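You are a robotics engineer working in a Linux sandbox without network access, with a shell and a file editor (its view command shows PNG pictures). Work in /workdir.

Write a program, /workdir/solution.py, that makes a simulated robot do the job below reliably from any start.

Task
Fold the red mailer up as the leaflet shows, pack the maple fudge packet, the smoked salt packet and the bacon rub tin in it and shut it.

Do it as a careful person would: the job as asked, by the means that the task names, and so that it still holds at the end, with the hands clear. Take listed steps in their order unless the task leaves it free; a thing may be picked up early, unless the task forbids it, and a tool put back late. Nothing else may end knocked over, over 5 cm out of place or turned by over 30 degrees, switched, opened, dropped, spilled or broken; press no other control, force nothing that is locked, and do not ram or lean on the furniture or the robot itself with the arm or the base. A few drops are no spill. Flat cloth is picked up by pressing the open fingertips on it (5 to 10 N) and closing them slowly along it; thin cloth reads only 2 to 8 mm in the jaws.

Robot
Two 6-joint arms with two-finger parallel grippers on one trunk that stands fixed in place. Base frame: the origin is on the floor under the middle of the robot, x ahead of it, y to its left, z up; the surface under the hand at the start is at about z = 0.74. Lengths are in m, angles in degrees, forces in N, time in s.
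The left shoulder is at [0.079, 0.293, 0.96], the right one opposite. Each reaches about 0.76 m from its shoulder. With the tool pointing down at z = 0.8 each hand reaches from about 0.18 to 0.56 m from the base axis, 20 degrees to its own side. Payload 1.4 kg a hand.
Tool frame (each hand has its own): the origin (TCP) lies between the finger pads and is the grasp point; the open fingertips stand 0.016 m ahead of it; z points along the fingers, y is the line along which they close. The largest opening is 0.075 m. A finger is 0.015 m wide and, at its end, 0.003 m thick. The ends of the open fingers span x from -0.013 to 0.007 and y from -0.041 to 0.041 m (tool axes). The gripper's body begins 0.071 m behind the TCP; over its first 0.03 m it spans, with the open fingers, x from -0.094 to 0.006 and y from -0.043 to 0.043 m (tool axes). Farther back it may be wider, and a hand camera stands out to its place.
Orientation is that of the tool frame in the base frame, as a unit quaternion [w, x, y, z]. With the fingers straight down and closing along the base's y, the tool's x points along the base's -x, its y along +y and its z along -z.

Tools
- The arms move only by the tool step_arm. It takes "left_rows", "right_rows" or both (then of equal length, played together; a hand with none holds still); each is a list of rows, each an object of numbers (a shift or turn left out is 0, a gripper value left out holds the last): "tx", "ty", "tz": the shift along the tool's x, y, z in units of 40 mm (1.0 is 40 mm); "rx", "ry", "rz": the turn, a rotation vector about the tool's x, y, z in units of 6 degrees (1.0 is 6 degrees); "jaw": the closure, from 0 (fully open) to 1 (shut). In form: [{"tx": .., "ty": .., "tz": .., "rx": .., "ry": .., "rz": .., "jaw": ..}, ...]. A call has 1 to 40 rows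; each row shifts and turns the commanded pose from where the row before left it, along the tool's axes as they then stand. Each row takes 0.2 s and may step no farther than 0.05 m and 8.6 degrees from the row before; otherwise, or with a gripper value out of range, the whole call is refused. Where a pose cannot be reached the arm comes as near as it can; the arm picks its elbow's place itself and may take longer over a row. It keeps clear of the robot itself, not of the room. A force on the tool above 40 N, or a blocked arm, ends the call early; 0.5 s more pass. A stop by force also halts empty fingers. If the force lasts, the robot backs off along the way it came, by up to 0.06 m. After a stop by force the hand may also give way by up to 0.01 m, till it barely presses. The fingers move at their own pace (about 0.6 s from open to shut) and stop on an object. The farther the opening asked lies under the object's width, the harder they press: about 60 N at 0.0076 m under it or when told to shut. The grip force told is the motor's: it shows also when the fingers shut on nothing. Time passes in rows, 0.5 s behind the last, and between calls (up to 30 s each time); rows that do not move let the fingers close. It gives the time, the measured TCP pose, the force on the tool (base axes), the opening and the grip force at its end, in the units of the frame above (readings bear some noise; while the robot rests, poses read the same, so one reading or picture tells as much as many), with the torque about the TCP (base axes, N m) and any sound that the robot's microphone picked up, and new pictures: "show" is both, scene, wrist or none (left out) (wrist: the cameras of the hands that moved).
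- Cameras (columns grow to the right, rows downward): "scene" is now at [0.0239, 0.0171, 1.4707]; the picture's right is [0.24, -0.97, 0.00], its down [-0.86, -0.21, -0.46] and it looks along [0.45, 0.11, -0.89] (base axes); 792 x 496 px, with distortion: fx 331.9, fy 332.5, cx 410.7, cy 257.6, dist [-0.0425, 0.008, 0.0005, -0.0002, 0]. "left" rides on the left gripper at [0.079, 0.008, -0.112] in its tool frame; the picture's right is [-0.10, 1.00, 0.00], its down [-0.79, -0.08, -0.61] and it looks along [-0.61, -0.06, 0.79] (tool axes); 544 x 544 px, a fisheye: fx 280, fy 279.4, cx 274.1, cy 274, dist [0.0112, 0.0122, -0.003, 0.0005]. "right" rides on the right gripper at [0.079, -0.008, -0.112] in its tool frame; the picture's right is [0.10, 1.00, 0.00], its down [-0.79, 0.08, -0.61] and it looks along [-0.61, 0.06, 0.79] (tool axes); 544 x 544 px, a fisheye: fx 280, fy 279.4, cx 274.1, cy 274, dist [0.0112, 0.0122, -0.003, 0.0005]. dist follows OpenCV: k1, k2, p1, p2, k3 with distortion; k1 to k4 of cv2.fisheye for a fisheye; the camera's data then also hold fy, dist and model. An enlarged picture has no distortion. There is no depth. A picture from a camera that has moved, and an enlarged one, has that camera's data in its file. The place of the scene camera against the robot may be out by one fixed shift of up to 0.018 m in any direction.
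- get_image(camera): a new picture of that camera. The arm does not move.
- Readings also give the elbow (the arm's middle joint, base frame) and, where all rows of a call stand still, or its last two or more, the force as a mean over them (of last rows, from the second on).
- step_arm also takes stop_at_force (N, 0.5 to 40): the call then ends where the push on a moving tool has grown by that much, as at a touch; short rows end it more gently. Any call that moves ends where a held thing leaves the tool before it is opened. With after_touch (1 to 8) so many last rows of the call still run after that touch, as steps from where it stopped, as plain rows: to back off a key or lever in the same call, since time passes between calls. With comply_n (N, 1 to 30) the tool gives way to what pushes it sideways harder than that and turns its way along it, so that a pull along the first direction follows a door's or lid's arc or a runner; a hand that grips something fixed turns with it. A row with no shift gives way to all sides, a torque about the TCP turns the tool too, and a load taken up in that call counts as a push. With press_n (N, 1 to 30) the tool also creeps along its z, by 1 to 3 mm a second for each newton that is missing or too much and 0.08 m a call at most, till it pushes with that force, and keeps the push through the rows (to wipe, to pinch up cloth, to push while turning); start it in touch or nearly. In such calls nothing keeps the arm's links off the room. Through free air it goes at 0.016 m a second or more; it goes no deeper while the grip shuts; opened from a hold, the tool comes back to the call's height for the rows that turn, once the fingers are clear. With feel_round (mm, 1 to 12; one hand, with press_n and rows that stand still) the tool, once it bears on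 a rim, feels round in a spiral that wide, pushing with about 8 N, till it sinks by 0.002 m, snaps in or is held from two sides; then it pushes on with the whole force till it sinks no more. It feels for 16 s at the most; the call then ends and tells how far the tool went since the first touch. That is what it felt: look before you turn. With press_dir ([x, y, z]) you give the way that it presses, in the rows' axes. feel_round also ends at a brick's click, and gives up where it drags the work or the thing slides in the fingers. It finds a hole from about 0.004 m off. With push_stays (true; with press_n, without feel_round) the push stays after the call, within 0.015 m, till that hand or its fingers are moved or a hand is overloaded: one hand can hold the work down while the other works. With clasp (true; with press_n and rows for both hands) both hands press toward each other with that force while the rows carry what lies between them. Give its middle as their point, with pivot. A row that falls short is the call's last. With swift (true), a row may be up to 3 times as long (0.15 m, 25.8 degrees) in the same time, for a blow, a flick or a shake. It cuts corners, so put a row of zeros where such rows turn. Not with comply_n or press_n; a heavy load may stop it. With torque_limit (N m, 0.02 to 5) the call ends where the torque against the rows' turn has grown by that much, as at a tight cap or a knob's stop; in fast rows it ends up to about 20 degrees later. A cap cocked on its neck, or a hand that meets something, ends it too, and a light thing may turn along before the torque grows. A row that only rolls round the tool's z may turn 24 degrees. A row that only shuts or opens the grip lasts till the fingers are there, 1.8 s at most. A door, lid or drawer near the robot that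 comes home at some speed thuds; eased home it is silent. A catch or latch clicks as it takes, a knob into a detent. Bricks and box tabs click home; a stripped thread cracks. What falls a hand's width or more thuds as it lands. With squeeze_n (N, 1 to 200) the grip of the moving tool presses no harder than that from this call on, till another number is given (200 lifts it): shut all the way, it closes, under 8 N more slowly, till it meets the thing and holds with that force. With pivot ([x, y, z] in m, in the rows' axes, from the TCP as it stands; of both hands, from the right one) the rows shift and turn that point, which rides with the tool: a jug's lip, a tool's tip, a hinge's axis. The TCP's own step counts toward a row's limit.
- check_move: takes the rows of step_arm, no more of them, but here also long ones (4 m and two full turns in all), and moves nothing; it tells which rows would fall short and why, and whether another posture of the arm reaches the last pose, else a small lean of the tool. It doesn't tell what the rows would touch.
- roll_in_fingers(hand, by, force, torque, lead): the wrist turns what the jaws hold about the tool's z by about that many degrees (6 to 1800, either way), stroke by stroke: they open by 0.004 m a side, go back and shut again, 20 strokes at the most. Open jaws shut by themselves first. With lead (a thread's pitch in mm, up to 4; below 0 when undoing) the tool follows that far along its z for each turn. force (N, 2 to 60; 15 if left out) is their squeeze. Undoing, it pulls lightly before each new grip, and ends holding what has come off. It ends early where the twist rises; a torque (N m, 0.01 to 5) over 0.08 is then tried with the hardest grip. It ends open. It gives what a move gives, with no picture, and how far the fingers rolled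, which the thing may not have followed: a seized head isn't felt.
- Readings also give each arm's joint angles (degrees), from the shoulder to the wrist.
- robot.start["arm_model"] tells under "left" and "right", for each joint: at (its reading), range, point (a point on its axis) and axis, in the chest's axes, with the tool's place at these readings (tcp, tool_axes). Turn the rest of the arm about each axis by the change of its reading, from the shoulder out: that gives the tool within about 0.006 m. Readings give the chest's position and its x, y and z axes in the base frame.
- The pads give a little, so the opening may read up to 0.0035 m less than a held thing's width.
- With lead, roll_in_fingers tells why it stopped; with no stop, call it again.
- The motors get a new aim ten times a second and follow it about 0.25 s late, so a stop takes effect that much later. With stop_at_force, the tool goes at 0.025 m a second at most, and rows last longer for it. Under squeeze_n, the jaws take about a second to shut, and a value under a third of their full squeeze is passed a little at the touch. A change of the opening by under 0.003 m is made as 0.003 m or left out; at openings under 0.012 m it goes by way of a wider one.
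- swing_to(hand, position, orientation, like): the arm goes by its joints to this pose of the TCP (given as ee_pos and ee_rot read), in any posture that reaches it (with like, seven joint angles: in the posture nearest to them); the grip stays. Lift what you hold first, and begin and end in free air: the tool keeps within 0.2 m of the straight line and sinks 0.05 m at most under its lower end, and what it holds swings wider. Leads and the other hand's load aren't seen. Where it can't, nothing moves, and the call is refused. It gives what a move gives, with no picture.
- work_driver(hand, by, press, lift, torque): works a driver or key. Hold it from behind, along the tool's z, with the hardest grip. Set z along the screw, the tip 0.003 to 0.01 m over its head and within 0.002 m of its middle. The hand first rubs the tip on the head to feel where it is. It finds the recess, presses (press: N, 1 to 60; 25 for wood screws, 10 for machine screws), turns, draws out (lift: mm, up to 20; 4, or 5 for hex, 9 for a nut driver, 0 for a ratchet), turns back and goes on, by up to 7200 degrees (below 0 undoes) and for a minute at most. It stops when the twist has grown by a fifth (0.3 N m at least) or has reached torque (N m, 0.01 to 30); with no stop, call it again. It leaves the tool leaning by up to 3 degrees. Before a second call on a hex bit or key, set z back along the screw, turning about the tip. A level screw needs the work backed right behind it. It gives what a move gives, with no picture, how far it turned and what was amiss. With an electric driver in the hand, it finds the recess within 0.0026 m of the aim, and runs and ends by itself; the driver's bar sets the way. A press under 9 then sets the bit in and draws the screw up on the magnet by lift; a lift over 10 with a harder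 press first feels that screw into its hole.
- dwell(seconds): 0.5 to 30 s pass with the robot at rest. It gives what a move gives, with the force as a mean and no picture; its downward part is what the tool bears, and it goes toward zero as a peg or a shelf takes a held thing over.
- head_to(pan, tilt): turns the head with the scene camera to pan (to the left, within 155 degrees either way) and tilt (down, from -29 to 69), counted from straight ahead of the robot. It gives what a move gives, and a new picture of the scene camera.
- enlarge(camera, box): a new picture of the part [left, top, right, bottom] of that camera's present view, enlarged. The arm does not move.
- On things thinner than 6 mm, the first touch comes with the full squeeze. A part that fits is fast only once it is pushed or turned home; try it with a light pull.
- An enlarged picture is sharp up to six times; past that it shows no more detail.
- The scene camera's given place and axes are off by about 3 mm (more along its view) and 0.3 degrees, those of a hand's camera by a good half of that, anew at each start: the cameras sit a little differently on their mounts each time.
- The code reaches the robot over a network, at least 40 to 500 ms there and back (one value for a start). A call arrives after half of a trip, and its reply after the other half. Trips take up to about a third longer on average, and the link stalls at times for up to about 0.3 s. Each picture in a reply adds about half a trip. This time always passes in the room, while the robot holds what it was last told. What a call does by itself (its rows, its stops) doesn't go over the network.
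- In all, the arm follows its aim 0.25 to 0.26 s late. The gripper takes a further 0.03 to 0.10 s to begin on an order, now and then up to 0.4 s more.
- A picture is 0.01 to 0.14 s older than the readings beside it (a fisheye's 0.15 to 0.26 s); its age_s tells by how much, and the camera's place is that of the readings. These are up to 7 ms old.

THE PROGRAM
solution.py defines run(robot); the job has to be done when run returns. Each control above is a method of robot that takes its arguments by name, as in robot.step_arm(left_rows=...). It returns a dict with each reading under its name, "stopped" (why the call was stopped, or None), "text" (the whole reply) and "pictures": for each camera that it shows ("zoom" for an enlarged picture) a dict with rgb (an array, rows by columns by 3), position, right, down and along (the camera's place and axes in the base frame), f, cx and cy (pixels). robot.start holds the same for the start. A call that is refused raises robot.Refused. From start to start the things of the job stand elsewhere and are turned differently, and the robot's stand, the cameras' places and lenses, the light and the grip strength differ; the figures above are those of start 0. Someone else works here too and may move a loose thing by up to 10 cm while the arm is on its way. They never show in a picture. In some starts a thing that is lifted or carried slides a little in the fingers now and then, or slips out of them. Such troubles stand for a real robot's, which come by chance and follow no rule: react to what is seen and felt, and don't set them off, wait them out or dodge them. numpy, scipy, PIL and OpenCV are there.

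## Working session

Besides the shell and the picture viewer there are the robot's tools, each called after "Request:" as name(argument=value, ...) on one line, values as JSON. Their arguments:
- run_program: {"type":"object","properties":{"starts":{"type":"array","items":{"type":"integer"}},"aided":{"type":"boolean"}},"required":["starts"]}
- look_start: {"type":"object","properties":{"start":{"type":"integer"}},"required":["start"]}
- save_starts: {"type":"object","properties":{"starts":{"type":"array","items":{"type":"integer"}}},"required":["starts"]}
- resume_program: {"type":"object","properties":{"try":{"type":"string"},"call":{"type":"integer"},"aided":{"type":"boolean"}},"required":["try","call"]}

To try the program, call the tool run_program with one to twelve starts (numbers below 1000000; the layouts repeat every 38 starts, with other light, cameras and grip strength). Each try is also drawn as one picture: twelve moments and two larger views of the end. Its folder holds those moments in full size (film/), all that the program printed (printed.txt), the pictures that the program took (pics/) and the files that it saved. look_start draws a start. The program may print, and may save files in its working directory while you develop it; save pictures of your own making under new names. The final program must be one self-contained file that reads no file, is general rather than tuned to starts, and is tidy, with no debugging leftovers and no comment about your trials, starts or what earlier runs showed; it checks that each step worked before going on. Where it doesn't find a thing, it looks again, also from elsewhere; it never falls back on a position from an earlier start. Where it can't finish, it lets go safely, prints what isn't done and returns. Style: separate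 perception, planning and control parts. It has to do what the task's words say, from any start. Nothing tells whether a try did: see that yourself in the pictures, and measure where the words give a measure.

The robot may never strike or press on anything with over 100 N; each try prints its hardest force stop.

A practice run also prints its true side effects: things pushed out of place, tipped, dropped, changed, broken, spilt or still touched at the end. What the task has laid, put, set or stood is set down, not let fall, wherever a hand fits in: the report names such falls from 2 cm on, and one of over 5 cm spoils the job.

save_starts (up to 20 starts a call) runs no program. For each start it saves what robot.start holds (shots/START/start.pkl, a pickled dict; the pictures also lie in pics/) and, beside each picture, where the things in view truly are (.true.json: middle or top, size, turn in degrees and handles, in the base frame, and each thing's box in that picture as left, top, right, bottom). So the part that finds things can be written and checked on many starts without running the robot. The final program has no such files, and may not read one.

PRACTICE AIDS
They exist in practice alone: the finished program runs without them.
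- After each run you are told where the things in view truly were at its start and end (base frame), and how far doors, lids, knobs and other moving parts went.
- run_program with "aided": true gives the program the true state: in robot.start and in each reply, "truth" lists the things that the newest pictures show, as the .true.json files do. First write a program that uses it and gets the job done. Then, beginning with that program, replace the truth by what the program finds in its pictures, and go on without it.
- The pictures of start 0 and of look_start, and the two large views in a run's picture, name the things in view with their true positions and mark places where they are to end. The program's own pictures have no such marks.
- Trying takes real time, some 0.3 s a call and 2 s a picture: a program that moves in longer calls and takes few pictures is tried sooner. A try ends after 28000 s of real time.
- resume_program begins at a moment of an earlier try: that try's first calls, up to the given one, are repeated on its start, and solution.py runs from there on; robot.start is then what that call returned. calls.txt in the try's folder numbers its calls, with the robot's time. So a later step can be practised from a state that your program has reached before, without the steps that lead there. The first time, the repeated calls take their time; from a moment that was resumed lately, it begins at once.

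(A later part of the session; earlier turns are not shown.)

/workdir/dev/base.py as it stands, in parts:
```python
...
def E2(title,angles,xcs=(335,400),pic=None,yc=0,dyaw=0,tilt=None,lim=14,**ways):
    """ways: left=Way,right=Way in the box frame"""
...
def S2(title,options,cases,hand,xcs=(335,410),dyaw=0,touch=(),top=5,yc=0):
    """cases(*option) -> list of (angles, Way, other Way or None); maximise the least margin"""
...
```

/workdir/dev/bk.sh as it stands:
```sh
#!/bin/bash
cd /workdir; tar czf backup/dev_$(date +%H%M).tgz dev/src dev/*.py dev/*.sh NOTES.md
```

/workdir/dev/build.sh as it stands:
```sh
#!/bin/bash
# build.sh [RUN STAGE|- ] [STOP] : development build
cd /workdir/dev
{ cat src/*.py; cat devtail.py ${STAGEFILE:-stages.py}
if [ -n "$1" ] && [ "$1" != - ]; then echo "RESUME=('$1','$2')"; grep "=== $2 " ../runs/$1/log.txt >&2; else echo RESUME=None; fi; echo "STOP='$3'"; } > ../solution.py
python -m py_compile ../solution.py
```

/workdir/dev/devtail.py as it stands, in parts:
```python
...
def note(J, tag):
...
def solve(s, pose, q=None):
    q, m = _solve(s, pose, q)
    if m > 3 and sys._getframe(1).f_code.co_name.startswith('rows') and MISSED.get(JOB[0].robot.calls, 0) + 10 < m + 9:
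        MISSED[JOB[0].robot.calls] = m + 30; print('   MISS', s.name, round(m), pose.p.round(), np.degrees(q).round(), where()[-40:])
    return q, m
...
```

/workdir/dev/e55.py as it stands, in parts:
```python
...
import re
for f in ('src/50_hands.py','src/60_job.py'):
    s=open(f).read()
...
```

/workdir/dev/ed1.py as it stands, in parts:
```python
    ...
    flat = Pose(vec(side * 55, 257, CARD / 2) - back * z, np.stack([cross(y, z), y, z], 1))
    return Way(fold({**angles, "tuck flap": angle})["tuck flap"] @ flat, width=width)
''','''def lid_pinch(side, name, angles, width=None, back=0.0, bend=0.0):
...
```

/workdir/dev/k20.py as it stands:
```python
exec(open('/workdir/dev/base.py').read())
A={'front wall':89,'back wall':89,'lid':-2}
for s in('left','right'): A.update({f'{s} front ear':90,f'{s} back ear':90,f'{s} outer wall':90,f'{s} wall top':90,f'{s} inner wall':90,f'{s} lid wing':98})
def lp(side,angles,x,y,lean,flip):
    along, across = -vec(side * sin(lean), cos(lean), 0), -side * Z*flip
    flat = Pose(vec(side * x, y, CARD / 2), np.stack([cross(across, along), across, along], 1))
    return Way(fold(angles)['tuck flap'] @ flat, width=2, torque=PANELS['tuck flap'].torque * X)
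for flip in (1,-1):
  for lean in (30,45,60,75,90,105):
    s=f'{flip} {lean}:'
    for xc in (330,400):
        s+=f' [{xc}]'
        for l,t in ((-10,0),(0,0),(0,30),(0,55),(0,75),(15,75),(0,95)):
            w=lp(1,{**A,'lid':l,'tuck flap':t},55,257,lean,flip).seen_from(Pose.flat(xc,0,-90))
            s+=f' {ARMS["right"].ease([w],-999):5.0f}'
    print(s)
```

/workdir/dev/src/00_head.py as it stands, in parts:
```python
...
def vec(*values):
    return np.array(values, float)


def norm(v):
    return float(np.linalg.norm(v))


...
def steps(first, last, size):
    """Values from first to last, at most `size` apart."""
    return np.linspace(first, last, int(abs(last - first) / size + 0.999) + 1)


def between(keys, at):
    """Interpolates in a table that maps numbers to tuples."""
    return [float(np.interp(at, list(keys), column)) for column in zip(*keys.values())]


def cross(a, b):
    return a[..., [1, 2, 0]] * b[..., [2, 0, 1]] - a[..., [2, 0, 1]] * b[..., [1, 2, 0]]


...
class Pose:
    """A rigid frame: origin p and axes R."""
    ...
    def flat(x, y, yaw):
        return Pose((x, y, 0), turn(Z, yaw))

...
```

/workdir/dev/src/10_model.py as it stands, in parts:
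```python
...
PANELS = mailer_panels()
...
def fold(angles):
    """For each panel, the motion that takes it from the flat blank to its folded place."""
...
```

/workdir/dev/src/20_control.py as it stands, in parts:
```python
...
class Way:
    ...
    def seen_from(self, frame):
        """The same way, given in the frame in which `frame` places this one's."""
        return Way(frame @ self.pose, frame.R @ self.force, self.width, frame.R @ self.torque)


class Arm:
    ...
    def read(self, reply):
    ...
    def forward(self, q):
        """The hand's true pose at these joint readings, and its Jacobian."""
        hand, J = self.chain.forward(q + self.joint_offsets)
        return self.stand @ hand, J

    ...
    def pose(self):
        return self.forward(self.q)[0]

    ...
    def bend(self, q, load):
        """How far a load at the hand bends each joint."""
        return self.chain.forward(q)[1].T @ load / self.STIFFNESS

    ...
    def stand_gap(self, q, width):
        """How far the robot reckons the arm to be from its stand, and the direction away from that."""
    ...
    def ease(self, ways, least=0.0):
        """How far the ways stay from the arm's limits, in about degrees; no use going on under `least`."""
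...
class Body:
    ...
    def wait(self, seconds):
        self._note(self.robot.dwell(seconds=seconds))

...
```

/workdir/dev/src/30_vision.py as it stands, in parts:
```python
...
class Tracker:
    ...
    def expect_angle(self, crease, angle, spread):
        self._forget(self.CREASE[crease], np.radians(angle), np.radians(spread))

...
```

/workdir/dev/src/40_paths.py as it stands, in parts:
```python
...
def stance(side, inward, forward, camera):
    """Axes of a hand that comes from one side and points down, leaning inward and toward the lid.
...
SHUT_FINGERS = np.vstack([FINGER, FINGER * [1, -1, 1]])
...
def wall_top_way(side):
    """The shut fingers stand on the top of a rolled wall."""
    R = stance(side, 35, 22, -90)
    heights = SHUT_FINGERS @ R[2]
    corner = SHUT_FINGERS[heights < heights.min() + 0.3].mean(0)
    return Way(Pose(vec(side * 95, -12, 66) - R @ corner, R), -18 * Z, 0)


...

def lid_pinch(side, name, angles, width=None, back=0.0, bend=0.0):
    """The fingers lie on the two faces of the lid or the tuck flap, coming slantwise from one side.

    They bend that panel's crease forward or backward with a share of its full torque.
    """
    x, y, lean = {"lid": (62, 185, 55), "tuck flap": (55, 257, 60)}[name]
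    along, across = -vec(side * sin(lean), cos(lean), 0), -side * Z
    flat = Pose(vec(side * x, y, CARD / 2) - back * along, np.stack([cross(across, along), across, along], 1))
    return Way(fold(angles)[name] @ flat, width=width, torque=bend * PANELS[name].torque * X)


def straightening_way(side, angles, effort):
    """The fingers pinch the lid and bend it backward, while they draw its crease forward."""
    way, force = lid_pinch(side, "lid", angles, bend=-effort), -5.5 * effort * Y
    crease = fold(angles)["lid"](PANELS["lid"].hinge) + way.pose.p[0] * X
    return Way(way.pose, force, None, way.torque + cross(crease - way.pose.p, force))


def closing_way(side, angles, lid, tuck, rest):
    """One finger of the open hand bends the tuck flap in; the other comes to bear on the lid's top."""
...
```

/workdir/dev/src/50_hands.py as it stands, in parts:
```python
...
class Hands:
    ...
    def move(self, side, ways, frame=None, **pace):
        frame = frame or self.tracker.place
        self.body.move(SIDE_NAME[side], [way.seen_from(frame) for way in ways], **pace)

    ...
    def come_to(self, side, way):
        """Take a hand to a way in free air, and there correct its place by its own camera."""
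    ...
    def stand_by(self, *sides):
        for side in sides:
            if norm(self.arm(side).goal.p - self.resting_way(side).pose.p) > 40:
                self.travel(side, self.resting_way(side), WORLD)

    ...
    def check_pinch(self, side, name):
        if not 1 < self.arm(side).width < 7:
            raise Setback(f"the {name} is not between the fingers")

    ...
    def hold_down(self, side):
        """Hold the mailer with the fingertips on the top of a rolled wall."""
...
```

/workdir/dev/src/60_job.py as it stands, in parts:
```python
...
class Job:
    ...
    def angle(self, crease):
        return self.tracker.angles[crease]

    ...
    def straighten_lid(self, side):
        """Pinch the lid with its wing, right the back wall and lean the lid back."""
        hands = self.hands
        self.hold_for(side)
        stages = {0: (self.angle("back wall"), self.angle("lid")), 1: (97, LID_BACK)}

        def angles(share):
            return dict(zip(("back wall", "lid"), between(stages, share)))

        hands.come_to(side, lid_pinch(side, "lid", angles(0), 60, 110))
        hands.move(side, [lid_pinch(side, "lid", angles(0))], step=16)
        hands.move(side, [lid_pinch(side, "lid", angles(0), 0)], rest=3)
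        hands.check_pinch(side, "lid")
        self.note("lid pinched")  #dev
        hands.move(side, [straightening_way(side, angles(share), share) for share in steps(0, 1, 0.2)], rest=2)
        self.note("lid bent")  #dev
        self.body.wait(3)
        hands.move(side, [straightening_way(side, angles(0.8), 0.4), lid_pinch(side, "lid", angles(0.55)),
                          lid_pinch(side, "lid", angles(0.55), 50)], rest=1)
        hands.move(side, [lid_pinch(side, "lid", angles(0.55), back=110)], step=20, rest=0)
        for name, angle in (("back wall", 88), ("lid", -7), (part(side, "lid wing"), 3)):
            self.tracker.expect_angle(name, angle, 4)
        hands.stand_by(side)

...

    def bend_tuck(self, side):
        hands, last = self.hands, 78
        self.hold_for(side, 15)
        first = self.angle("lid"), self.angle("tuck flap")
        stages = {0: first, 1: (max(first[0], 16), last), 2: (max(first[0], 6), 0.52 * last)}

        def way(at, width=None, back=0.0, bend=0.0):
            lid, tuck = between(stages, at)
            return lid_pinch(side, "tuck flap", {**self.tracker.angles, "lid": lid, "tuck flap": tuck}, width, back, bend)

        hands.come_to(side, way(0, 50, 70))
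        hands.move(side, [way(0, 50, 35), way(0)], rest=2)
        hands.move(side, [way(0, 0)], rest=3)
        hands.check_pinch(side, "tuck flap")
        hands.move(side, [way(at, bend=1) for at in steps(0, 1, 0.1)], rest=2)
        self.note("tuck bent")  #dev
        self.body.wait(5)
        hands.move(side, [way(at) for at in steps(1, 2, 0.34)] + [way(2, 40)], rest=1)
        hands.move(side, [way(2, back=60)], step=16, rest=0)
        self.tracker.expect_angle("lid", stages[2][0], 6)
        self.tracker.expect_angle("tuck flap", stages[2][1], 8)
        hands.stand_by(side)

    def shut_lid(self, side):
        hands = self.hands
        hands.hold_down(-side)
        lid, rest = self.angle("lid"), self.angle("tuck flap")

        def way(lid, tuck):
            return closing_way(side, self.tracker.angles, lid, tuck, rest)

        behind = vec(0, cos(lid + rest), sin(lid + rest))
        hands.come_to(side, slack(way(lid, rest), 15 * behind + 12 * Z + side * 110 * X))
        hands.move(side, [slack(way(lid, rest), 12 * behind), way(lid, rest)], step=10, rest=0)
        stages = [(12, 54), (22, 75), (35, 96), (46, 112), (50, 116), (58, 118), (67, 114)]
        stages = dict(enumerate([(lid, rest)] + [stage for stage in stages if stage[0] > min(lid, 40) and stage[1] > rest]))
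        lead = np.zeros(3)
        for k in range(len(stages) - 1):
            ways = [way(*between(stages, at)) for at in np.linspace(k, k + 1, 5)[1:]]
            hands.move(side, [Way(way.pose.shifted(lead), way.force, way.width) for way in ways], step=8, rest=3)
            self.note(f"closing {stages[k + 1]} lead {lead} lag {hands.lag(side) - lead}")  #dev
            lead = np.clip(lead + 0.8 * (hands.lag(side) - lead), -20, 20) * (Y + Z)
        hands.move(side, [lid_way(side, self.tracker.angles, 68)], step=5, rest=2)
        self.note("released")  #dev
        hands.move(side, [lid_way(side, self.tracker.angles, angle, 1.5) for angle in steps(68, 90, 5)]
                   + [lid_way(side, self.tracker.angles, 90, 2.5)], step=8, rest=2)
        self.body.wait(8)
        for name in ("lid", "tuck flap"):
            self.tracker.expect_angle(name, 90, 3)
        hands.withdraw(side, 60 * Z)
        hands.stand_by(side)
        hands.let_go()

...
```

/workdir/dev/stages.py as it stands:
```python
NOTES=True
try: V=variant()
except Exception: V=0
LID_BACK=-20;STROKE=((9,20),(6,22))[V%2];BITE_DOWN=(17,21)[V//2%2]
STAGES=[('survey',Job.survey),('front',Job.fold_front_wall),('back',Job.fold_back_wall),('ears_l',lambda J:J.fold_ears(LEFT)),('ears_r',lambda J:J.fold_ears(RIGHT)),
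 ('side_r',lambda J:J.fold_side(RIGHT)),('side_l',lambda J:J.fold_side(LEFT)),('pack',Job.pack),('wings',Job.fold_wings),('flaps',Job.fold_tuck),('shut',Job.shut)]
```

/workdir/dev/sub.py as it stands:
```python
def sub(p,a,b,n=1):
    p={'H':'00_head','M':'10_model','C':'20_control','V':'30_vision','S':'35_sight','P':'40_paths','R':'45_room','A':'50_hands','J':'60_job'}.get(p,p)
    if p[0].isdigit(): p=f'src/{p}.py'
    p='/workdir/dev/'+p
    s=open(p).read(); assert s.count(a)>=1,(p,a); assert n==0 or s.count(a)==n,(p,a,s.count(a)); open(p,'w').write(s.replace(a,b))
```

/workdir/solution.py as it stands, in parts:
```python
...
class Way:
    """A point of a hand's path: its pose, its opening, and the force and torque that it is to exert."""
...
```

```bash
cd /workdir/dev; cat >> k20.py <<'E'
print()
for flip,lean,x,y in ((1,60,55,257),(1,68,55,257),(1,72,55,257),(1,68,55,250),(1,68,40,250),(1,68,65,250),(-1,68,55,250)):
    s=f'{flip} {lean} {x} {y}:'
    for xc in (320,360,400):
        s+=f' [{xc}]'
        for l,t in ((-7,0),(0,0),(-7,30),(-7,55),(-7,80),(0,80),(-7,95),(-14,95)):
            w=lp(1,{**A,'lid':l,'tuck flap':t},x,y,lean,flip).seen_from(Pose.flat(xc,0,-90))
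            w.force=2.7*X
            s+=f' {ARMS["right"].ease([w],-999):4.0f}'
    print(s)
for l,t in ((-7,0),(-7,30),(-7,55),(-7,80),(0,80),(-7,95)):
    w=lp(1,{**A,'lid':l,'tuck flap':t},55,250,68,1).seen_from(Pose.flat(330,0,-90));a=ARMS['right'];q,m=a.solve(w.pose)
    print(l,t,w.pose.p,np.degrees(q),m,a.stand_gap(q,2)[0],np.degrees(a.bend(q,w.load)))
print(np.degrees(a.chain.limits.T))
E
python k20.py | tail -17; cat src/45_room.py
```

```text
-1 105: [330]  -606  -654 -1866  -483  -380  -283  -324 [400]  -525  -596 -1826 -1846  -458  -397  -428

1 60 55 257: [320]    5    4    7   -1   -9  -33 -193   -6 [360]    7    6    9    8    0   -3  -72    3 [400]    8    8   10   14   10    6    2   12
1 68 55 257: [320]    0    0    4    2   -4   -7 -111   -1 [360]    2    2    6   11    6    2    0    8 [400]    5    4    8   13   16   12    5   15
1 72 55 257: [320]  -43  -48    2    3   -1   -4  -72    2 [360]    0    0    4   11    9    5    0    9 [400]    1    1    5   12   17   13    7   16
1 68 55 250: [320]    0    0    4    3   -2   -5  -93    1 [360]    2    2    6   12    8    4    0    9 [400]    4    4    8   13   18   13    6   16
1 68 40 250: [320]  -86  -93    0    3   -1   -4  -93    2 [360]  -29  -33    2   10    8    5    0    9 [400]    0    0    4   11   19   13    7   16
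1 68 65 250: [320]    4    3    7    3   -2   -6  -91    1 [360]    6    6    9   13    7    4    0    9 [400]    8    8   10   15   18   13    6   16
-1 68 55 250: [320]   15   17   11   -7  -17 -118 -297 -100 [360]   14   16   20    2   -9  -19 -189   -7 [400]   13   15   20   12    0   -4  -73    2
-7 0 [405.7 -55.  193.5] [  9.7  27.4 116.5  20.4  22.7 115.6] 0.00011511606541953889 188.99461725046234 [ 0.  -0.2 -0.2 -1.7  0.3 -1.6]
-7 30 [395.1 -55.  192.2] [ 10.4  21.7 131.6 -14.7  27.6 111.2] 7.565464691549344e-05 157.0358073865731 [ 0.  -0.2 -0.2 -1.7  0.2 -1.6]
-7 55 [387.7 -55.  187.1] [ 10.9  23.4 140.9 -44.5  30.9 104.6] 1.5254028889058395e-05 115.658470444247 [ 0.  -0.2 -0.2 -1.7  0.2 -1.6]
-7 80 [383.2 -55.  179.4] [ 11.3  31.5 145.5 -74.8  33.   96.4] 3.6965586956352516e-05 81.7279392356511 [ 0.  -0.2 -0.2 -1.7  0.1 -1.6]
0 80 [369.2 -55.  178. ] [ 11.9  33.5 149.  -85.2  33.8  94.1] 1.1480688421590026e-05 57.48260553497086 [ 0.  -0.2 -0.2 -1.7  0.  -1.6]
-7 95 [382.2 -55.  174.1] [ 11.3  35.7 145.6 -86.   33.   88.3] 3.1708079491284025 62.54877807148927 [ 0.  -0.2 -0.2 -1.7  0.  -1.6]
[[-148.  -88.    2.  -88.    2. -118.]
 [ 173.  118.  175.   88.  178.  118.]]


# ==========================================================================================
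# Planning: grips, places and journeys in the room
# ==========================================================================================

BLANK = np.vstack([points for points, _, _ in EDGE_SAMPLES.values()])
BLANK_MIDDLE = Pose(60 * Y)
FRONT_CORNERS = np.array([(-148, -60, 0), (148, -60, 0)])


def rectangle(left, right, near, far):
    return np.array([(left, near, 0), (right, near, 0), (right, far, 0), (left, far, 0)], float)


def panel_cloud(outline, spacing=12.0):
    """Points all over a panel."""
    points = np.array(list(itertools.product(*(steps(low, high, spacing) for low, high in
                                               zip(outline.min(0) + 1e-3, outline.max(0) - 1e-3)))))
    return points[inside_outline(points, outline)]


PANEL_CLOUDS = {name: panel_cloud(panel.outline) for name, panel in PANELS.items()}

# The table space that the mailer and the hands need while it lies flat, and once its walls stand.
FLAT_ZONE = [convex(BLANK), rectangle(0, 215, 130, 240)]
BOX_ZONE = [rectangle(-285, 285, -70, 110), rectangle(-150, 150, -125, 0)]


def easiest(arms, options, ways_of):
    """The option whose ways lie farthest from the limits of the arm on its side, and that ease."""
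    best, most = None, -np.inf
    for option in options:
        ease = arms[SIDE_NAME[option.side]].ease(ways_of(option), most)
        if ease > most:
            best, most = option, ease
    return best, most


def biting_grip(arms, place, grips):
    """The easiest of these grips for raising the front wall of a blank at this place, and its ease."""
    def ways_of(grip):
        ways = [grip.pinch(118, 6, 0, 35), grip.bite(0, OPEN, 21, 7, width=OPEN), grip.bite(0, OPEN, 21, width=OPEN),
                grip.bite(28, 66, 21, 2, 5.5, 66), grip.pinch(90, 0, OPEN, 90)]
        return [way.seen_from(place) for way in ways]

    return easiest(arms, grips, ways_of)


def working_place(table, yaw, zone):
    """The place in front of the robot where the table bears the mailer and leaves the zone free."""
    borne = np.vstack([rectangle(-80, 80, -40, 40), rectangle(-215, 215, -8, 10)])
    rim = np.vstack([np.linspace(polygon, np.roll(polygon, 1, 0), 12).reshape(-1, 3) for polygon in zone])

    def cost(place):
        lack = max(20 - table.room(place(rim)).min(), 0) + np.maximum(12 - table.support(place(borne)), 0).mean()
        return 10 * lack + abs(place.p[0] - 400) + 2 * abs(place.p[1])

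    return min((Pose.flat(x, y, yaw) for x in range(310, 431, 5) for y in range(-60, 61, 20)), key=cost)


def route(table, first, last):
    """Places of the mailer from one to another, on a way that gives room to what stands on the table."""
    twist = (first @ BLANK_MIDDLE).twist_to(last @ BLANK_MIDDLE)
    shares = np.linspace(0, 1, int(max(norm(twist[:3]) / 30, np.degrees(norm(twist[3:])) / 9)) + 2)

    def room(place):
        return min(table.room(place(BLANK)).min(), place(FRONT_CORNERS)[:, 0].min() - Arm.STAND_CORNER[0])

    def places(bow):
        return [(first @ BLANK_MIDDLE).nudged(twist * share).shifted(bow * min(1, 4 * share, 4 - 4 * share))
                @ BLANK_MIDDLE.inverse() for share in shares]

    def cost(bow):
        lack = max(max(wanted - room(place), 50 - table.support(place(BLANK_MIDDLE.p)), 0) for place in places(bow))
        return 20 * lack + norm(bow)

    wanted = min(20, room(first) + 8, room(last) + 8)
    return places(min((vec(x, y, 0) for x in range(-100, 61, 20) for y in (-60, 0, 60)), key=cost))


def farthest_carry(arms, places, favourite):
    """The grip on the front wall that takes the mailer farthest along these places, and those it gets to."""
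    for count in range(len(places), 1, -1):
        def ways_of(grip):
            return [grip.pinch(90, width=2).seen_from(place) for place in places[:count]] + [
                grip.pinch(90, width=OPEN, height=90).seen_from(place) for place in (places[0], places[count - 1])]

        for grips in ([favourite], front_grips()):
            grip, ease = easiest(arms, grips, ways_of)
            if ease > (2 if count > 2 else -3):
                return grip, places[:count]
    raise Setback("no hand reaches the front wall")


def swept(tracker, places):
    """The polygons that the mailer covers at these places."""
    return [panel(PANELS[name].outline) for place in places for name, panel in tracker.panel_places(place=place).items()]


class Room:
    """What the arms have to keep clear of, as it is seen now."""

    MARGIN, THINGS_HEIGHT = 25.0, 300.0

    def __init__(self, sight, arms, held=None):
        self.arms, self.held = arms, held
        clouds = [place(PANEL_CLOUDS[name]) for name, place in sight.tracker.panel_places().items()]
        clouds += [place(item.outline + Item.HEIGHT * Z) for item, place in sight.items.items() if item is not held]
        foot = BENCH.points[cv2.morphologyEx(sight.table.things, cv2.MORPH_GRADIENT, disc(1)) > 0][::8]
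        clouds += [foot + height * Z for height in steps(0, self.THINGS_HEIGHT, 25)]
        self.points = cKDTree(np.vstack(clouds))

    def clearance(self, arm, q, width):
        """How far an arm in this posture is from everything else."""
        centres, radii = arm.spheres(q, width)
        if self.held:
            centres = np.vstack([centres, arm.forward(q)[0](np.outer([-22, 0, 22], X) - 8 * Z)])
            radii = np.r_[radii, 22, 22, 22]
        other_centres, other_radii = next(other for other in self.arms.values() if other is not arm).spheres()
        other = (np.linalg.norm(centres[:, None] - other_centres, axis=2) - other_radii).min(1)
        return float((np.minimum.reduce([self.points.query(centres)[0], centres[:, 2], other]) - radii).min())

    def journey(self, arm, way):
        """Ways through free air that end in this one: straight there if that is clear, else around."""
        width = max(arm.width, way.width or 0)
        first, last = arm.goal_q, arm.solve(way.pose)[0]
        ends = [self.clearance(arm, q, width) for q in (first, last)]

        def lack(stops):
            legs = list(zip([first] + stops, stops + [last]))
            path = np.vstack([np.linspace(a, b, int(np.degrees(np.abs(b - a).max()) / 3) + 2) for a, b in legs])
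            gone = np.degrees([np.abs(path - q).max(1) for q in (first, last)])
            wanted = np.minimum(self.MARGIN, (np.array(ends)[:, None] - 2 + 0.5 * gone).min(0))
            return max(needed - self.clearance(arm, q, width) for q, needed in zip(path, wanted))

        def aside(pose, shift):
            return arm.solve(pose.shifted(shift))[0]

        outward, best = np.sign(arm.chain.points[0][1]) * Y, (lack([]), [])
        for size, direction in itertools.product((50, 100, 160), (Z, unit(Z - X), unit(Z + outward), outward, -X)):
            if best[0] <= 0:
                break
            leave, arrive = aside(arm.goal, size * direction), aside(way.pose, size * direction)
            for stops in ([arrive], [leave], [leave, arrive]):
                best = min(best, (lack(stops), stops), key=lambda option: max(option[0], 0))
        if best[1] or best[0] > 0: print('   journey', arm.name, len(best[1]), round(best[0]), np.round(ends))  #dev
        return [Way(arm.forward(q)[0]) for q in best[1]] + [way]

    def grasp_ease(self, grasp, place, least=0.0):
        """How easily a hand takes an item at a place in this grasp, or sets it down there."""
        arm, ways = self.arms[SIDE_NAME[grasp.side]], [grasp.way(height, 66).seen_from(place) for height in (0, 55)]
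        ease = arm.ease(ways, least)
        if ease < least:
            return ease
        for way in ways:
            centres, radii = arm.spheres(arm.solve(way.pose)[0], way.width)
            ease = min(ease, 2 * (self.points.query(centres)[0] - radii).min() + 16)
        return ease


def parking(room, sight, item, zone):
    """A grasp for an item and a place outside the zone from where it can be packed later, if there is one."""
    here, table = sight.items[item], sight.table
    grasps = [Grasp(side, heading, lean) for side in (LEFT, RIGHT) for heading in headings(item)
              for lean in (20, 0, -20, 35, 44)]
    eases = {grasp: room.grasp_ease(grasp, here) for grasp in grasps}
    grasps.sort(key=lambda grasp: -min(eases[grasp], 12))
    spots = BENCH.points[::3, ::3].reshape(-1, 3)
    gaps = [BENCH.distances(BENCH.mask(zone))[BENCH.cells(spots)] - item.length / 2 - 28,
            table.support(spots) - 42, table.room(spots) - 120]
    gaps += [np.linalg.norm(spots - place.p, axis=1) - 100 for other, place in sight.items.items() if other is not item]
    lack = np.maximum(-np.min(gaps, 0), 0)
    for least, side in itertools.product((8, 1), (LEFT, RIGHT) if here.p[1] > 0 else (RIGHT, LEFT)):
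        own = [grasp for grasp in grasps if grasp.side == side and eases[grasp] >= least][:4]
        order = np.argsort(8 * lack + np.linalg.norm(spots - vec(430, -side * 350, 0), axis=1))
        for spot, grasp, heading in itertools.product(spots[order[lack[order] < 10][:120:6]], own,
                                                      (180, 155, 205, 130, 230, 90, 270)):
            place = Pose.flat(*spot[:2], heading - grasp.heading)
            if room.grasp_ease(grasp, place, least) >= least and any(
                    room.grasp_ease(later, place, least) >= least for later in packing_grasps(item)):
                return grasp, place
    return None
```

```bash
cd /workdir/dev; cat > e60.py <<'E'
from sub import sub
sub('P','''def lid_pinch(side, name, angles, width=None, back=0.0, bend=0.0):
    """The fingers lie on the two faces of the lid or the tuck flap, coming slantwise from one side.

    They bend that panel's crease forward or backward with a share of its full torque.
    """
    x, y, lean = {"lid": (62, 185, 55), "tuck flap": (55, 257, 60)}[name]''','''def lid_pinch(side, name, angles, width=None, back=0.0):
    """The fingers lie on the two faces of the lid or the tuck flap, coming slantwise from one side."""
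    x, y, lean = {"lid": (62, 185, 55), "tuck flap": (60, 252, 64)}[name]''')
sub('P','''flat, width=width, torque=bend * PANELS[name].torque * X)''','''flat, width=width)''')
sub('P','''def straightening_way(side, angles, effort):
    """The fingers pinch the lid and bend it backward, while they draw its crease forward."""
    way, force = lid_pinch(side, "lid", angles, bend=-effort), -5.5 * effort * Y
    crease = fold(angles)["lid"](PANELS["lid"].hinge) + way.pose.p[0] * X
    return Way(way.pose, force, None, way.torque + cross(crease - way.pose.p, force))''','''def bending_way(side, name, angles, effort):
    """That pinch bends the panel's crease forward or backward, while a force spares the crease below it."""
    pose, panel = lid_pinch(side, name, angles).pose, PANELS[name]
    force = 1.1 * effort * panel.torque / norm(panel.hinge - PANELS[panel.parent].hinge) * Y
    crease = fold(angles)[name](panel.hinge) + pose.p[0] * X
    return Way(pose, force, None, effort * panel.torque * X + cross(crease - pose.p, force))''')
sub('J','straightening_way(side, angles(share), share)','bending_way(side, "lid", angles(share), -share)')
sub('J','straightening_way(side, angles(0.8), 0.4)','bending_way(side, "lid", angles(0.8), -0.4)')
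s=open('src/60_job.py').read()
a=s.index('    def bend_tuck');b=s.index('    def shut_lid')
s=s[:a]+'''    def bend_tuck(self, side):
        hands, name, last = self.hands, "tuck flap", 84
        hands.hold_down(-side)
        first = self.angle("lid"), self.angle(name)
        stages = {0: first, 1: (min(first[0], -6), last), 2: (min(first[0], -3), 0.55 * last)}

        def angles(at):
            return {**self.tracker.angles, **dict(zip(("lid", name), between(stages, at)))}

        hands.come_to(side, lid_pinch(side, name, angles(0), 50, 70))
        hands.move(side, [lid_pinch(side, name, angles(0), 50, back) for back in (35, 0)], rest=2)
        hands.move(side, [lid_pinch(side, name, angles(0), 0)], rest=3)
        hands.check_pinch(side, name)
        self.note("tuck pinched")  #dev
        hands.move(side, [bending_way(side, name, angles(at), min(1, 3 * at)) for at in steps(0, 1, 0.1)], rest=2)
        self.note("tuck bent")  #dev
        self.body.wait(5)
        hands.move(side, [bending_way(side, name, angles(at), 2 - at) for at in steps(1, 2, 0.34)]
                   + [lid_pinch(side, name, angles(2), 30)], rest=1)
        hands.move(side, [lid_pinch(side, name, angles(2), back=60)], step=16, rest=0)
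        self.tracker.expect_angle("lid", stages[2][0], 6)
        self.tracker.expect_angle(name, stages[2][1], 8)
        hands.stand_by(side)

'''+s[b:]
open('src/60_job.py','w').write(s)
E
python e60.py; cat > k21.py <<'E'
exec(open('/workdir/dev/base.py').read())
A={'front wall':89,'back wall':89,'lid':-2}
for s in('left','right'): A.update({f'{s} front ear':90,f'{s} back ear':90,f'{s} outer wall':90,f'{s} wall top':90,f'{s} inner wall':90,f'{s} lid wing':98})
def wt(side,i,f,c,y):
    R = stance(side, i, f, c)
    heights = SHUT_FINGERS @ R[2]
    corner = SHUT_FINGERS[heights < heights.min() + 0.3].mean(0)
    return Way(Pose(vec(side * 95, y, 66) - R @ corner, R), -18 * Z, 0)
def cases(i,f,c,y):
    o=[]
    for l,t in ((-6,84),):
        B={**A,'lid':l,'tuck flap':t};o.append((B,wt(-1,i,f,c,y),bending_way(1,'tuck flap',B,1)))
    for l,t in ((22,75),(46,112),(67,114)):
        B={**A,'lid':l,'tuck flap':t};o.append((B,wt(-1,i,f,c,y),closing_way(1,B,l,t,40)))
    return o
S2('hold',((25,35,45),(0,10,22),(-90,-60,-30,0),(-12,10)),cases,'left',xcs=(320,400),touch=('left wall top','left outer wall','left inner wall','left front ear','left back ear'),top=10)
for l,t in ((-2,0),(-4,40),(-6,84)):
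    B={**A,'lid':l,'tuck flap':t};E2(f'tuck {t}',B,xcs=(320,400),right=bending_way(1,'tuck flap',B,1),left=wall_top_way(-1))
for l,t in ((6,40),(22,75),(46,112),(58,118),(67,114)):
    B={**A,'lid':l,'tuck flap':t};w=closing_way(1,B,l,t,40);E2(f'close {l} {w.force}',B,xcs=(320,400),right=w,left=wall_top_way(-1))
E
python k21.py; cat m0.txt m1.txt | cut -c1-150 | head -60
```

```text
hold (45, 10, -90, 10) 11 3l:lid | (35, 0, -90, -12) 9 3l:lid | (35, 0, -90, 10) 9 3l:lid | (35, 10, -90, 10) 8 3l:lid | (35, 10, -90, -12) 8 3l:lid | (45, 10, -90, -12) 8 0ease | (45, 0, -90, -12) 7 0ease | (45, 0, -90, 10) 7 0ease | (25, 10, -90, -12) 5 1l:lid | (45, 10, -60, -12) 4 3l:lid
tuck 0:  [320] r4 l-9 r:lid=10 r:tf=-1 l:low=11 l:lwt=11  [400] r8 l19 r:lid=10 r:tf=-1 l:low=11 l:lwt=11
tuck 40:  [320] r4 l-9 r:lid=10 r:tf=-1 l:low=11 l:lwt=11  [400] r12 l19 r:lid=10 r:tf=-1 l:low=11 l:lwt=11
tuck 84:  [320] r-6 l-9 r:lid=10 r:tf=-1 r:rlw=6 l:low=11 l:lwt=11  [400] r13 l19 r:lid=10 r:tf=-1 r:rlw=6 l:low=11 l:lwt=11
close 6 [ 0.  -1.3  1.7]:  [320] r30 l-9 r:tf=7 l:low=11 l:lwt=11  [400] r19 l19 r:tf=7 l:low=11 l:lwt=11
close 22 [ 0.   1.9 -6.5]:  [320] r30 l-9 r:lid=12 r:tf=12 l:low=11 l:lwt=11 l:llw=13  [400] r30 l19 r:lid=12 r:tf=12 l:low=11 l:lwt=11 l:llw=13
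close 46 [ 0.   4.1 -5.1]:  [320] r30 l-9 r:lid=4 r:tf=8 l:lid=13 l:low=11 l:lwt=11 l:llw=10 arms=16  [400] r30 l19 r:lid=4 r:tf=8 l:lid=13 l:low=11 l:lwt=11 l:llw=10 arms=25
close 58 [ 0.   5.1 -4.2]:  [320] r30 l-9 r:lid=6 r:tf=6 l:lid=9 l:low=11 l:lwt=11 l:llw=8 arms=10  [400] r30 l19 r:lid=6 r:tf=6 l:lid=9 l:low=11 l:lwt=11 l:llw=8 arms=16
close 67 [ 0.   5.4 -3.1]:  [320] r19 l-9 r:fw=14 r:lid=5 r:tf=7 l:lid=7 l:low=11 l:lwt=11 l:llw=7 arms=19  [400] r30 l19 r:fw=14 r:lid=5 r:tf=7 l:lid=7 l:low=11 l:lwt=11 l:llw=7 arms=21
#### 0
[2 7s] park maple fudge packet [357. 304.   0.] 168 -> [428. 352.   0.] 180
[11 26s] park smoked salt packet [566. 141.   0.] 49 -> [524. 388.   0.] 90
   journey left 1 -2 [23. 23.]
[20 50s] park bacon rub tin [ 506. -276.    0.] 109 -> [ 428. -356.    0.] 180
   journey right 1 -2 [23. 23.]
[29 75s] bite grip -1 70 ease -4
[29 75s] drag None by [54. 10.  0.]
[33 90s] bite grip -1 32 ease 12
[61 172s] carried 1 32 5 to [400.   0.   0.] -112
   journey right 1 -3 [170.  42.]
[100 325s] carried 1 50 4 to [400.   0.   0.] -90
   journey left 1 -9 [170.  45.]
   journey left 2 -2 [21. 19.]
   journey left 1 -6 [ 42. 170.]
   journey right 2 -2 [21. 20.]
   journey right 1 -5 [ 42. 170.]
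   journey left 2 -2 [21. 17.]
   journey left 1 -1 [ 43. 170.]
   journey left 1 -1 [170.  12.]
   journey left 1 -2 [ 13. 170.]
end 287 calls 872s cpu 7
#### 2
[2 7s] park maple fudge packet [493. 182.   0.] 163 -> [428. 352.   0.] 180
   journey left 1 -2 [23. 23.]
[11 28s] bite grip 1 70 ease 23
[39 113s] carried 1 70 9 to [350. -54.   0.] -78
[46 134s] carried 1 32 5 to [400.   0.   0.] -112
   journey right 1 -3 [170.  42.]
[85 287s] carried 1 50 4 to [400.   0.   0.] -90
   journey left 1 -9 [170.  45.]
   journey left 2 -2 [21. 19.]
   journey left 1 -6 [ 42. 170.]
   journey right 1 -2 [21. 20.]
   journey right 1 -5 [ 42. 170.]
   journey left 2 -2 [21. 17.]
   journey left 1 -2 [ 43. 170.]
   journey left 1 -1 [170.  12.]
   journey left 1 -2 [ 13. 170.]
end 272 calls 838s cpu 6
#### 4
[2 7s] park bacon rub tin [336. -19.   0.] -12 -> [404. 352.   0.] 150
   journey left 1 0 [23. 23.]
[11 36s] bite grip -1 -32 ease 23
[39 119s] carried -1 -70 7 to [400.   0.   0.] -112
[46 138s] carried 1 32 2 to [400.   0.   0.] -112
   journey right 1 -3 [170.  42.]
[85 291s] carried 1 50 4 to [400.   0.   0.] -90
   journey left 1 -9 [170.  45.]
   journey left 2 -2 [21. 19.]
   journey left 1 -6 [ 42. 170.]
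   journey left 2 -2 [21. 20.]
   journey left 1 0 [ 42. 170.]
[207 641s] park smoked salt packet [312. 341.   0.] -152 -> [428. 352.   0.] 180
   journey left 2 -2 [21. 17.]
   journey left 1 -1 [ 43. 170.]
   journey left 1 -1 [170.  12.]
   journey left 1 -2 [ 13. 170.]
end 281 calls 859s cpu 9
#### 6
```

```bash
cd /workdir/dev; python - <<'E'
from sub import sub
sub('P','R = stance(side, 35, 22, -90)\n    heights','R = stance(side, 38, 8, -90)\n    heights')
sub('P','vec(side * 95, -12, 66) - R @ corner','vec(side * 95, -2, 66) - R @ corner')
E
./build.sh 053_start224 pack; ./bk.sh; grep -v 'journey' ../runs/053_start224/log.txt | tail -22 | cut -c1-150; cat mock.py | head -60
```

```text
[376 765s]   smoked salt packet at [-4.  2.] -90 TRUE [-3. -1.] -90 z12 tilt 0
=== pack call 376
[377 765s]   measured llw~0 | 
[377 765s] turn the left lid wing in
[385 786s]   left lid wing pushed from 0: fw=90 llw=21 rlw=-2 at[383.   7. -87.  13.] lerr[-7. 49. 62.] rerr[21. -2. -9.]
[390 798s]   measured llw~14 | bw=91 llw=11 at[380.  12. -85.   0.]
[390 798s] turn the left lid wing in
[395 808s]   left lid wing pushed from 14: l=7 llw=38 at[381.  11. -85.  14.] lerr[-0. 45. 60.] rerr[ 19.  -2. -10.]
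   fit 400 scene 0.45 fold_flaps>measured
[402 819s]   measured llw~27 | l=2 llw=21 at[365.   3. -78.   0.]
[402 819s] turn the left lid wing in
[407 830s]   left lid wing pushed from 27: l=12 llw=25 at[378. -34. -86.   2.] lerr[ 3. 28. 28.] rerr[ 41. -79. -66.]
   fit 412 scene 0.28 fold_flaps>measured
[414 842s]   measured llw~26 | l=2 llw=21 at[370. -31. -80.   0.]
[414 842s] turn the left lid wing in
   TEXT 417 the right forearm leant on something, up to 11 N
[419 853s]   left lid wing pushed from 26: l=20 at[405. -51. -97.   6.] lerr[-19.  47.  39.] rerr[ 56. -77. -67.]
   TEXT 420 the right forearm leant on something, up to 8 N
   TEXT 421 the right forearm leant on something, up to 8 N
[424 865s]   measured llw~36 | l=8 llw=33 rwt=87 at[390. -44. -91.   0.]
FAILURE could not turn the left lid wing in
[426 865s]   end real 2356 cpu 84:  rerr[ 62. -68. -67.]
"""kinematic dry run: the world does what the program expects.  python mock.py layouts..."""
import sys,glob,pickle,json,time,traceback
for _f in sorted(glob.glob('/workdir/dev/src/*.py')): exec(compile(open(_f).read(),_f,'exec'))
np.set_printoptions(precision=0,suppress=True,linewidth=200)
def truth_of(n):
    o={}
    for f in glob.glob(f'/workdir/shots/{n}/pics/*.true.json'):
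        j=json.load(open(f))
        for t in (j if isinstance(j,list) else j['things']): o[t['name']]=t
    return o
VERB=len(sys.argv)==2
def where(): return '>'.join(f.name for f in traceback.extract_stack() if f.name not in('achieve','__init__') and (hasattr(Job,f.name) or hasattr(Hands,f.name)))[-50:]
class Mock:
    def __init__(s,n): s.start=pickle.load(open(f'/workdir/shots/{n}/start.pkl','rb'));s.T=truth_of(n);s.clock=0;s.calls=0;s.held={};s.low=(99,'')
    def reply(s):
        r=dict(stopped=None,text='');w=where();s.calls+=1
        for h,a in J.body.arms.items():
            p=a.chain.forward(a.goal_q)[0]@Pose(-16*Z);x,y,z,ww=Rotation.from_matrix(p.R).as_quat()
            r[f'{h}_ee_pos']=(p.p+740*Z)/1000;r[f'{h}_ee_rot']=[ww,x,y,z];q=np.zeros(7);q[Chain.JOINTS]=np.degrees(a.goal_q);r[f'{h}_joint angles']=q
            wd=max(a.width_sent,2.2)
            for i,pl in J.sight.items.items():
                if a.width_sent<1 and 'pick_up' in w and norm(pl.p-a.goal.p)<25: s.held[h]=i
            if a.width_sent>1: s.held.pop(h,None)
            if h in s.held: wd=s.held[h].width-1.5
            r[f'{h}_width']=wd/1000;r[f'{h}_contact_force']=[0,0,0]
            if a.load[2]<-9 and 'seat_tabs' in w: r['text']='heard click click'
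            if 'squeeze_wall' in w and a.width_sent<1: r[f'{h}_width']=.0085
        return r
    def step_arm(s,**k):
        s.clock+=.2*max(len(k.get('left_rows',[])),len(k.get('right_rows',[])))+.8;return s.reply()
    def dwell(s,seconds): s.clock+=seconds;return s.reply()
    def head_to(s,**k): pass
def say(J,t):
    if VERB or t.startswith(('park','carried','bite grip','drag')): print(f'[{J.robot.calls} {J.robot.clock:.0f}s]',t)
Job.say=say;Job.item_note=lambda J,t:None;Job.note=lambda J,t:None
_solve=Arm.solve;MISSED={}
def solve(s,pose,q=None):
    q,m=_solve(s,pose,q)
    if m>3 and sys._getframe(1).f_code.co_name.startswith('rows') and m>MISSED.get(where(),0)+10: MISSED[where()]=m;print('   MISS',s.name,round(m),pose.p.round(),np.degrees(q).round(),where())
    return q,m
Arm.solve=solve
def find_mailer(s,creases=(),anywhere=False):
    m=J.robot.T['red mailer'];s.overview=Picture('scene',J.robot.start['pictures']['scene']);tr=s.tracker
    tr.expect_place(Pose.flat(m['centre'][0]*1000,m['centre'][1]*1000,m['yaw']),5,2)
    a={h:Arm(h,J.robot.start) for h in HANDS};t=Tracker(a);t.restore(tr.snapshot());t.fit(s.overview)
    s.table=Table(s.overview,t.spheres(),mailer_mask(BENCH,s.overview.pose.p,t.panel_places()))
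    for i in ITEMS:
        m=J.robot.T.get(i.name)
        s.items[i]=Pose.flat(m['centre'][0]*1000,m['centre'][1]*1000,m['yaw']) if m else Pose.flat(450,-400+130*ITEMS.index(i)*0+800*(i is FUDGE),0)
    return True
Sight.find_mailer=find_mailer;Sight.map_table=lambda s:None
for f in('picture','look','measure','close_up'): setattr(Sight,f,lambda s,*a,**k:None)
Sight.find_item=Sight.check_item=lambda s,*a,**k:True
_drag=Hands.drag
def drag(s,item,shift):
    say(J,f'drag {item and item.name} by {shift}');_drag(s,item,shift)
    if item: s.sight.items[item]=s.sight.items[item].shifted(shift)
    else: s.tracker.expect_place(s.tracker.place.shifted(shift*.8),5,2)
changes=lambda J:''
Hands.drag=drag=== pack call 376
```

Request:
resume_program(try="053_start224", call=376, aided=true)

```text
start 224: the program ran to its end; ended at 954 s after 104 calls; force stops 1, the hardest at 40 N; side effects: none; picture: runs/055_start224/film.png
truly, at the start (base frame, m): red mailer middle [0.429, -0.013, 0.741], turned -76.0 degrees; maple fudge packet middle [0.623, 0.214, 0.749], turned -144.0 degrees; red mailer inside top [0.433, -0.012, 0.743], turned -76.0 degrees; smoked salt packet middle [0.537, 0.332, 0.749], turned 117.0 degrees; bacon rub tin middle [0.362, -0.271, 0.749], turned -15.0 degrees; red mailer front wall middle [0.344, -0.035, 0.741], turned to 0.0 degrees (shut 90.0, open 0.0); red mailer right front ear middle [0.375, -0.151, 0.741], turned to -0.0 degrees (shut 90.0, open 0.0); red mailer left inner wall middle [0.379, 0.18, 0.741], turned to 0.0 degrees (shut 90.0, open 0.0); red mailer left wall top middle [0.388, 0.147, 0.741], turned to 0.0 degrees (shut 90.0, open 0.0); red mailer left outer wall middle [0.396, 0.113, 0.741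], turned to -0.0 degrees (shut 90.0, open 0.0); red mailer right outer wall middle [0.461, -0.139, 0.741], turned to -0.0 degrees (shut 90.0, open 0.0); red mailer left front ear middle [0.315, 0.082, 0.741], turned to -0.0 degrees (shut 90.0, open 0.0); red mailer right wall top middle [0.47, -0.172, 0.741], turned to 0.0 degrees (shut 90.0, open 0.0); red mailer left back ear middle [0.483, 0.125, 0.741], turned to 0.0 degrees (shut 90.0, open 0.0); red mailer right inner wall middle [0.479, -0.206, 0.741], turned to 0.0 degrees (shut 90.0, open 0.0); red mailer back wall middle [0.514, 0.009, 0.741], turned to -0.0 degrees (shut 90.0, open 0.0)
truly, at the end (base frame, m): red mailer middle [0.393, 0.007, 0.741], turned -91.0 degrees; maple fudge packet middle [0.395, 0.06, 0.752], turned 177.0 degrees; red mailer inside top [0.397, 0.007, 0.743], turned -91.0 degrees; smoked salt packet middle [0.391, 0.01, 0.752], turned 179.0 degrees; bacon rub tin middle [0.387, -0.044, 0.752], turned 14.0 degrees; copper coil middle [0.329, 0.619, 0.757], turned -90.0 degrees; coil rest middle [0.329, 0.619, 0.747], turned -90.0 degrees; large drip ring middle [0.329, -0.624, 0.746], turned -90.0 degrees; red mailer left wall top middle [0.394, 0.102, 0.804], turned to 93.4 degrees (shut 90.0, open 0.0); red mailer right wall top middle [0.391, -0.088, 0.805], turned to 87.7 degrees (shut 90.0, open 0.0); red mailer left outer wall middle [0.394, 0.105, 0.773], turned to 89.6 degrees (shut 90.0, open 0.0); red mailer left inner wall middle [0.394, 0.098, 0.773], turned to 86.0 degrees (shut 90.0, open 0.0); red mailer left lid wing middle [0.395, 0.09, 0.779], turned to 98.3 degrees (shut 90.0, open 0.0); pan support middle [0.509, -0.631, 0.767], turned -90.0 degrees; red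 mailer right outer wall middle [0.391, -0.092, 0.773], turned to 89.6 degrees (shut 90.0, open 0.0); red mailer right inner wall middle [0.391, -0.085, 0.774], turned to 91.7 degrees (shut 90.0, open 0.0)
truly, parts that move: red mailer front wall turns from 90 (shut) to 0 (open) degrees: 0 at the start, 0 to 144.8 on the way, 89.4 at the end; red mailer right front ear turns from 90 (shut) to 0 (open) degrees: -0 at the start, -18.8 to 160.2 on the way, 89.5 at the end; red mailer left inner wall turns from 90 (shut) to 0 (open) degrees: 0 at the start, -0.1 to 105.1 on the way, 86 at the end; red mailer left wall top turns from 90 (shut) to 0 (open) degrees: 0 at the start, -0.5 to 98.2 on the way, 93.4 at the end; red mailer left outer wall turns from 90 (shut) to 0 (open) degrees: -0 at the start, -0.2 to 90.4 on the way, 89.6 at the end; red mailer right outer wall turns from 90 (shut) to 0 (open) degrees: -0 at the start, -0 to 90.4 on the way, 89.6 at the end; red mailer left front ear turns from 90 (shut) to 0 (open) degrees: -0 at the start, -18.8 to 165.4 on the way, 89.5 at the end; red mailer right wall top turns from 90 (shut) to 0 (open) degrees: 0 at the start, -0.1 to 94.6 on the way, 87.7 at the end
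```

```bash
cd /workdir; cat runs/055_start224/log.txt | cut -c1-170; cat dev/m0.txt dev/m1.txt | grep -v journey | grep -i 'FAIL\|MISS\|drag\|Trace\|Error\|While' | cut -c1-170 | sort | uniq -c | head -30; grep -c '^end' dev/m0.txt dev/m1.txt
```

```text
[377 765s]   measured llw~0 | fw=89 bw=89 lfe=90 lbe=90 low=90 lwt=94 liw=86 rfe=90 rbe=90 row=90 rwt=88 riw=91 rlw=4 at[390.   8. -91.   0.]
[377 765s] turn the left lid wing in
[378 765s]   measured fw~90 | 
   journey left 1 -1 [ 24. 170.]
   journey right 1 -9 [171.  45.]
[390 791s]   left lid wing half: llw=98 lerr[ 16. -19.  -1.]
[393 794s]   left lid wing pushed from -0: l=-4 llw=169 lerr[ 5.  9. 12.]
[398 806s]   measured llw~103 | l=-2 llw=98
[399 806s]   measured rlw~12(TRUE 4) | 
[399 806s] turn the right lid wing in
[403 815s]   measured fw~90 | 
   journey left 1 -2 [170.   7.]
[414 835s]   right lid wing half: l=1 rlw=94 rerr[-14. -20.  -2.]
[417 839s]   right lid wing pushed from 7: l=-4 rlw=165 rerr[-5.  4.  3.]
[422 850s]   measured rlw~99 | rlw=97
=== wings call 422
[423 850s]   measured l~0 tf~-3 | 
[423 850s] bend the tuck flap
   journey left 1 -2 [ 17. 170.]
[435 878s]   tuck pinched: tf=-3
[438 883s]   tuck bent: tf=80
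[443 899s]   measured l~-2 tf~46 | tf=46
=== flaps call 443
[444 899s]   measured l~-2 tf~46 | 
[444 899s] shut the lid
[450 913s]   closing (12, 54) lead [0. 0. 0.] lag [-2.  5. 11.]: l=16 tf=49 rerr[  2.  -5. -11.]
[453 916s]   closing (22, 75) lead [-0.  4.  9.] lag [-3.  3.  7.]: l=27 tf=65 rerr[  3.  -7. -16.]
[456 919s]   closing (35, 96) lead [-0.  6. 15.] lag [-3.  7.  1.]: l=42 tf=73 rerr[  3. -13. -16.]
[459 921s]   closing (46, 112) lead [-0. 11. 16.] lag [-3.  4. -4.]: l=50 tf=97 rerr[  3. -15. -12.]
[462 923s]   closing (50, 116) lead [-0. 15. 12.] lag [-3.  2. -1.]: l=56 tf=110 rerr[  3. -16. -11.]
[465 925s]   closing (58, 118) lead [-0. 16. 11.] lag [-3.  1.  4.]: l=66 tf=116 rerr[  3. -17. -15.]
[468 928s]   closing (67, 114) lead [-0. 17. 14.] lag [-4. -3.  5.]: l=73 rerr[  4. -14. -19.]
[471 930s]   released: l=64 tf=104 rerr[ 5.  4. -6.]
[478 952s]   measured l~90 tf~84 rfe~80(TRUE 90) | l=92 tf=88
=== shut call 478
[480 952s]   end real 579 cpu 23: 
      3     return hands.drag(item, shift * min(1.0, 90 / norm(shift)))
      3 Traceback (most recent call last):
      3 ZeroDivisionError: float division by zero
      1 [11 28s] drag None by [ 6. 55.  0.]
      1 [15 49s] drag smoked salt packet by [-84.  33.   0.]
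      1 [180 554s] drag maple fudge packet by [-83.  35.   0.]
      1 [187 584s] drag maple fudge packet by [84. 32.  0.]
      1 [19 67s] drag smoked salt packet by [-31.  12.   0.]
      1 [2 7s] drag maple fudge packet by [-58.  69.   0.]
      1 [2 7s] drag maple fudge packet by [-82.  36.   0.]
      1 [2 8s] drag maple fudge packet by [-56.  71.   0.]
      1 [2 8s] drag maple fudge packet by [36. 57.  0.]
      1 [20 54s] drag None by [ 29. -47.   0.]
      1 [200 608s] drag smoked salt packet by [-90.  -2.   0.]
      1 [200 609s] drag smoked salt packet by [ 87. -22.   0.]
      1 [24 69s] drag None by [ 29. -47.   0.]
      1 [29 75s] drag None by [54. 10.  0.]
      1 [29 76s] drag None by [52. 17.  0.]
      1 [33 91s] drag None by [52. 17.  0.]
      1 [6 24s] drag maple fudge packet by [-13.  16.   0.]
dev/m0.txt:19
dev/m1.txt:19
```

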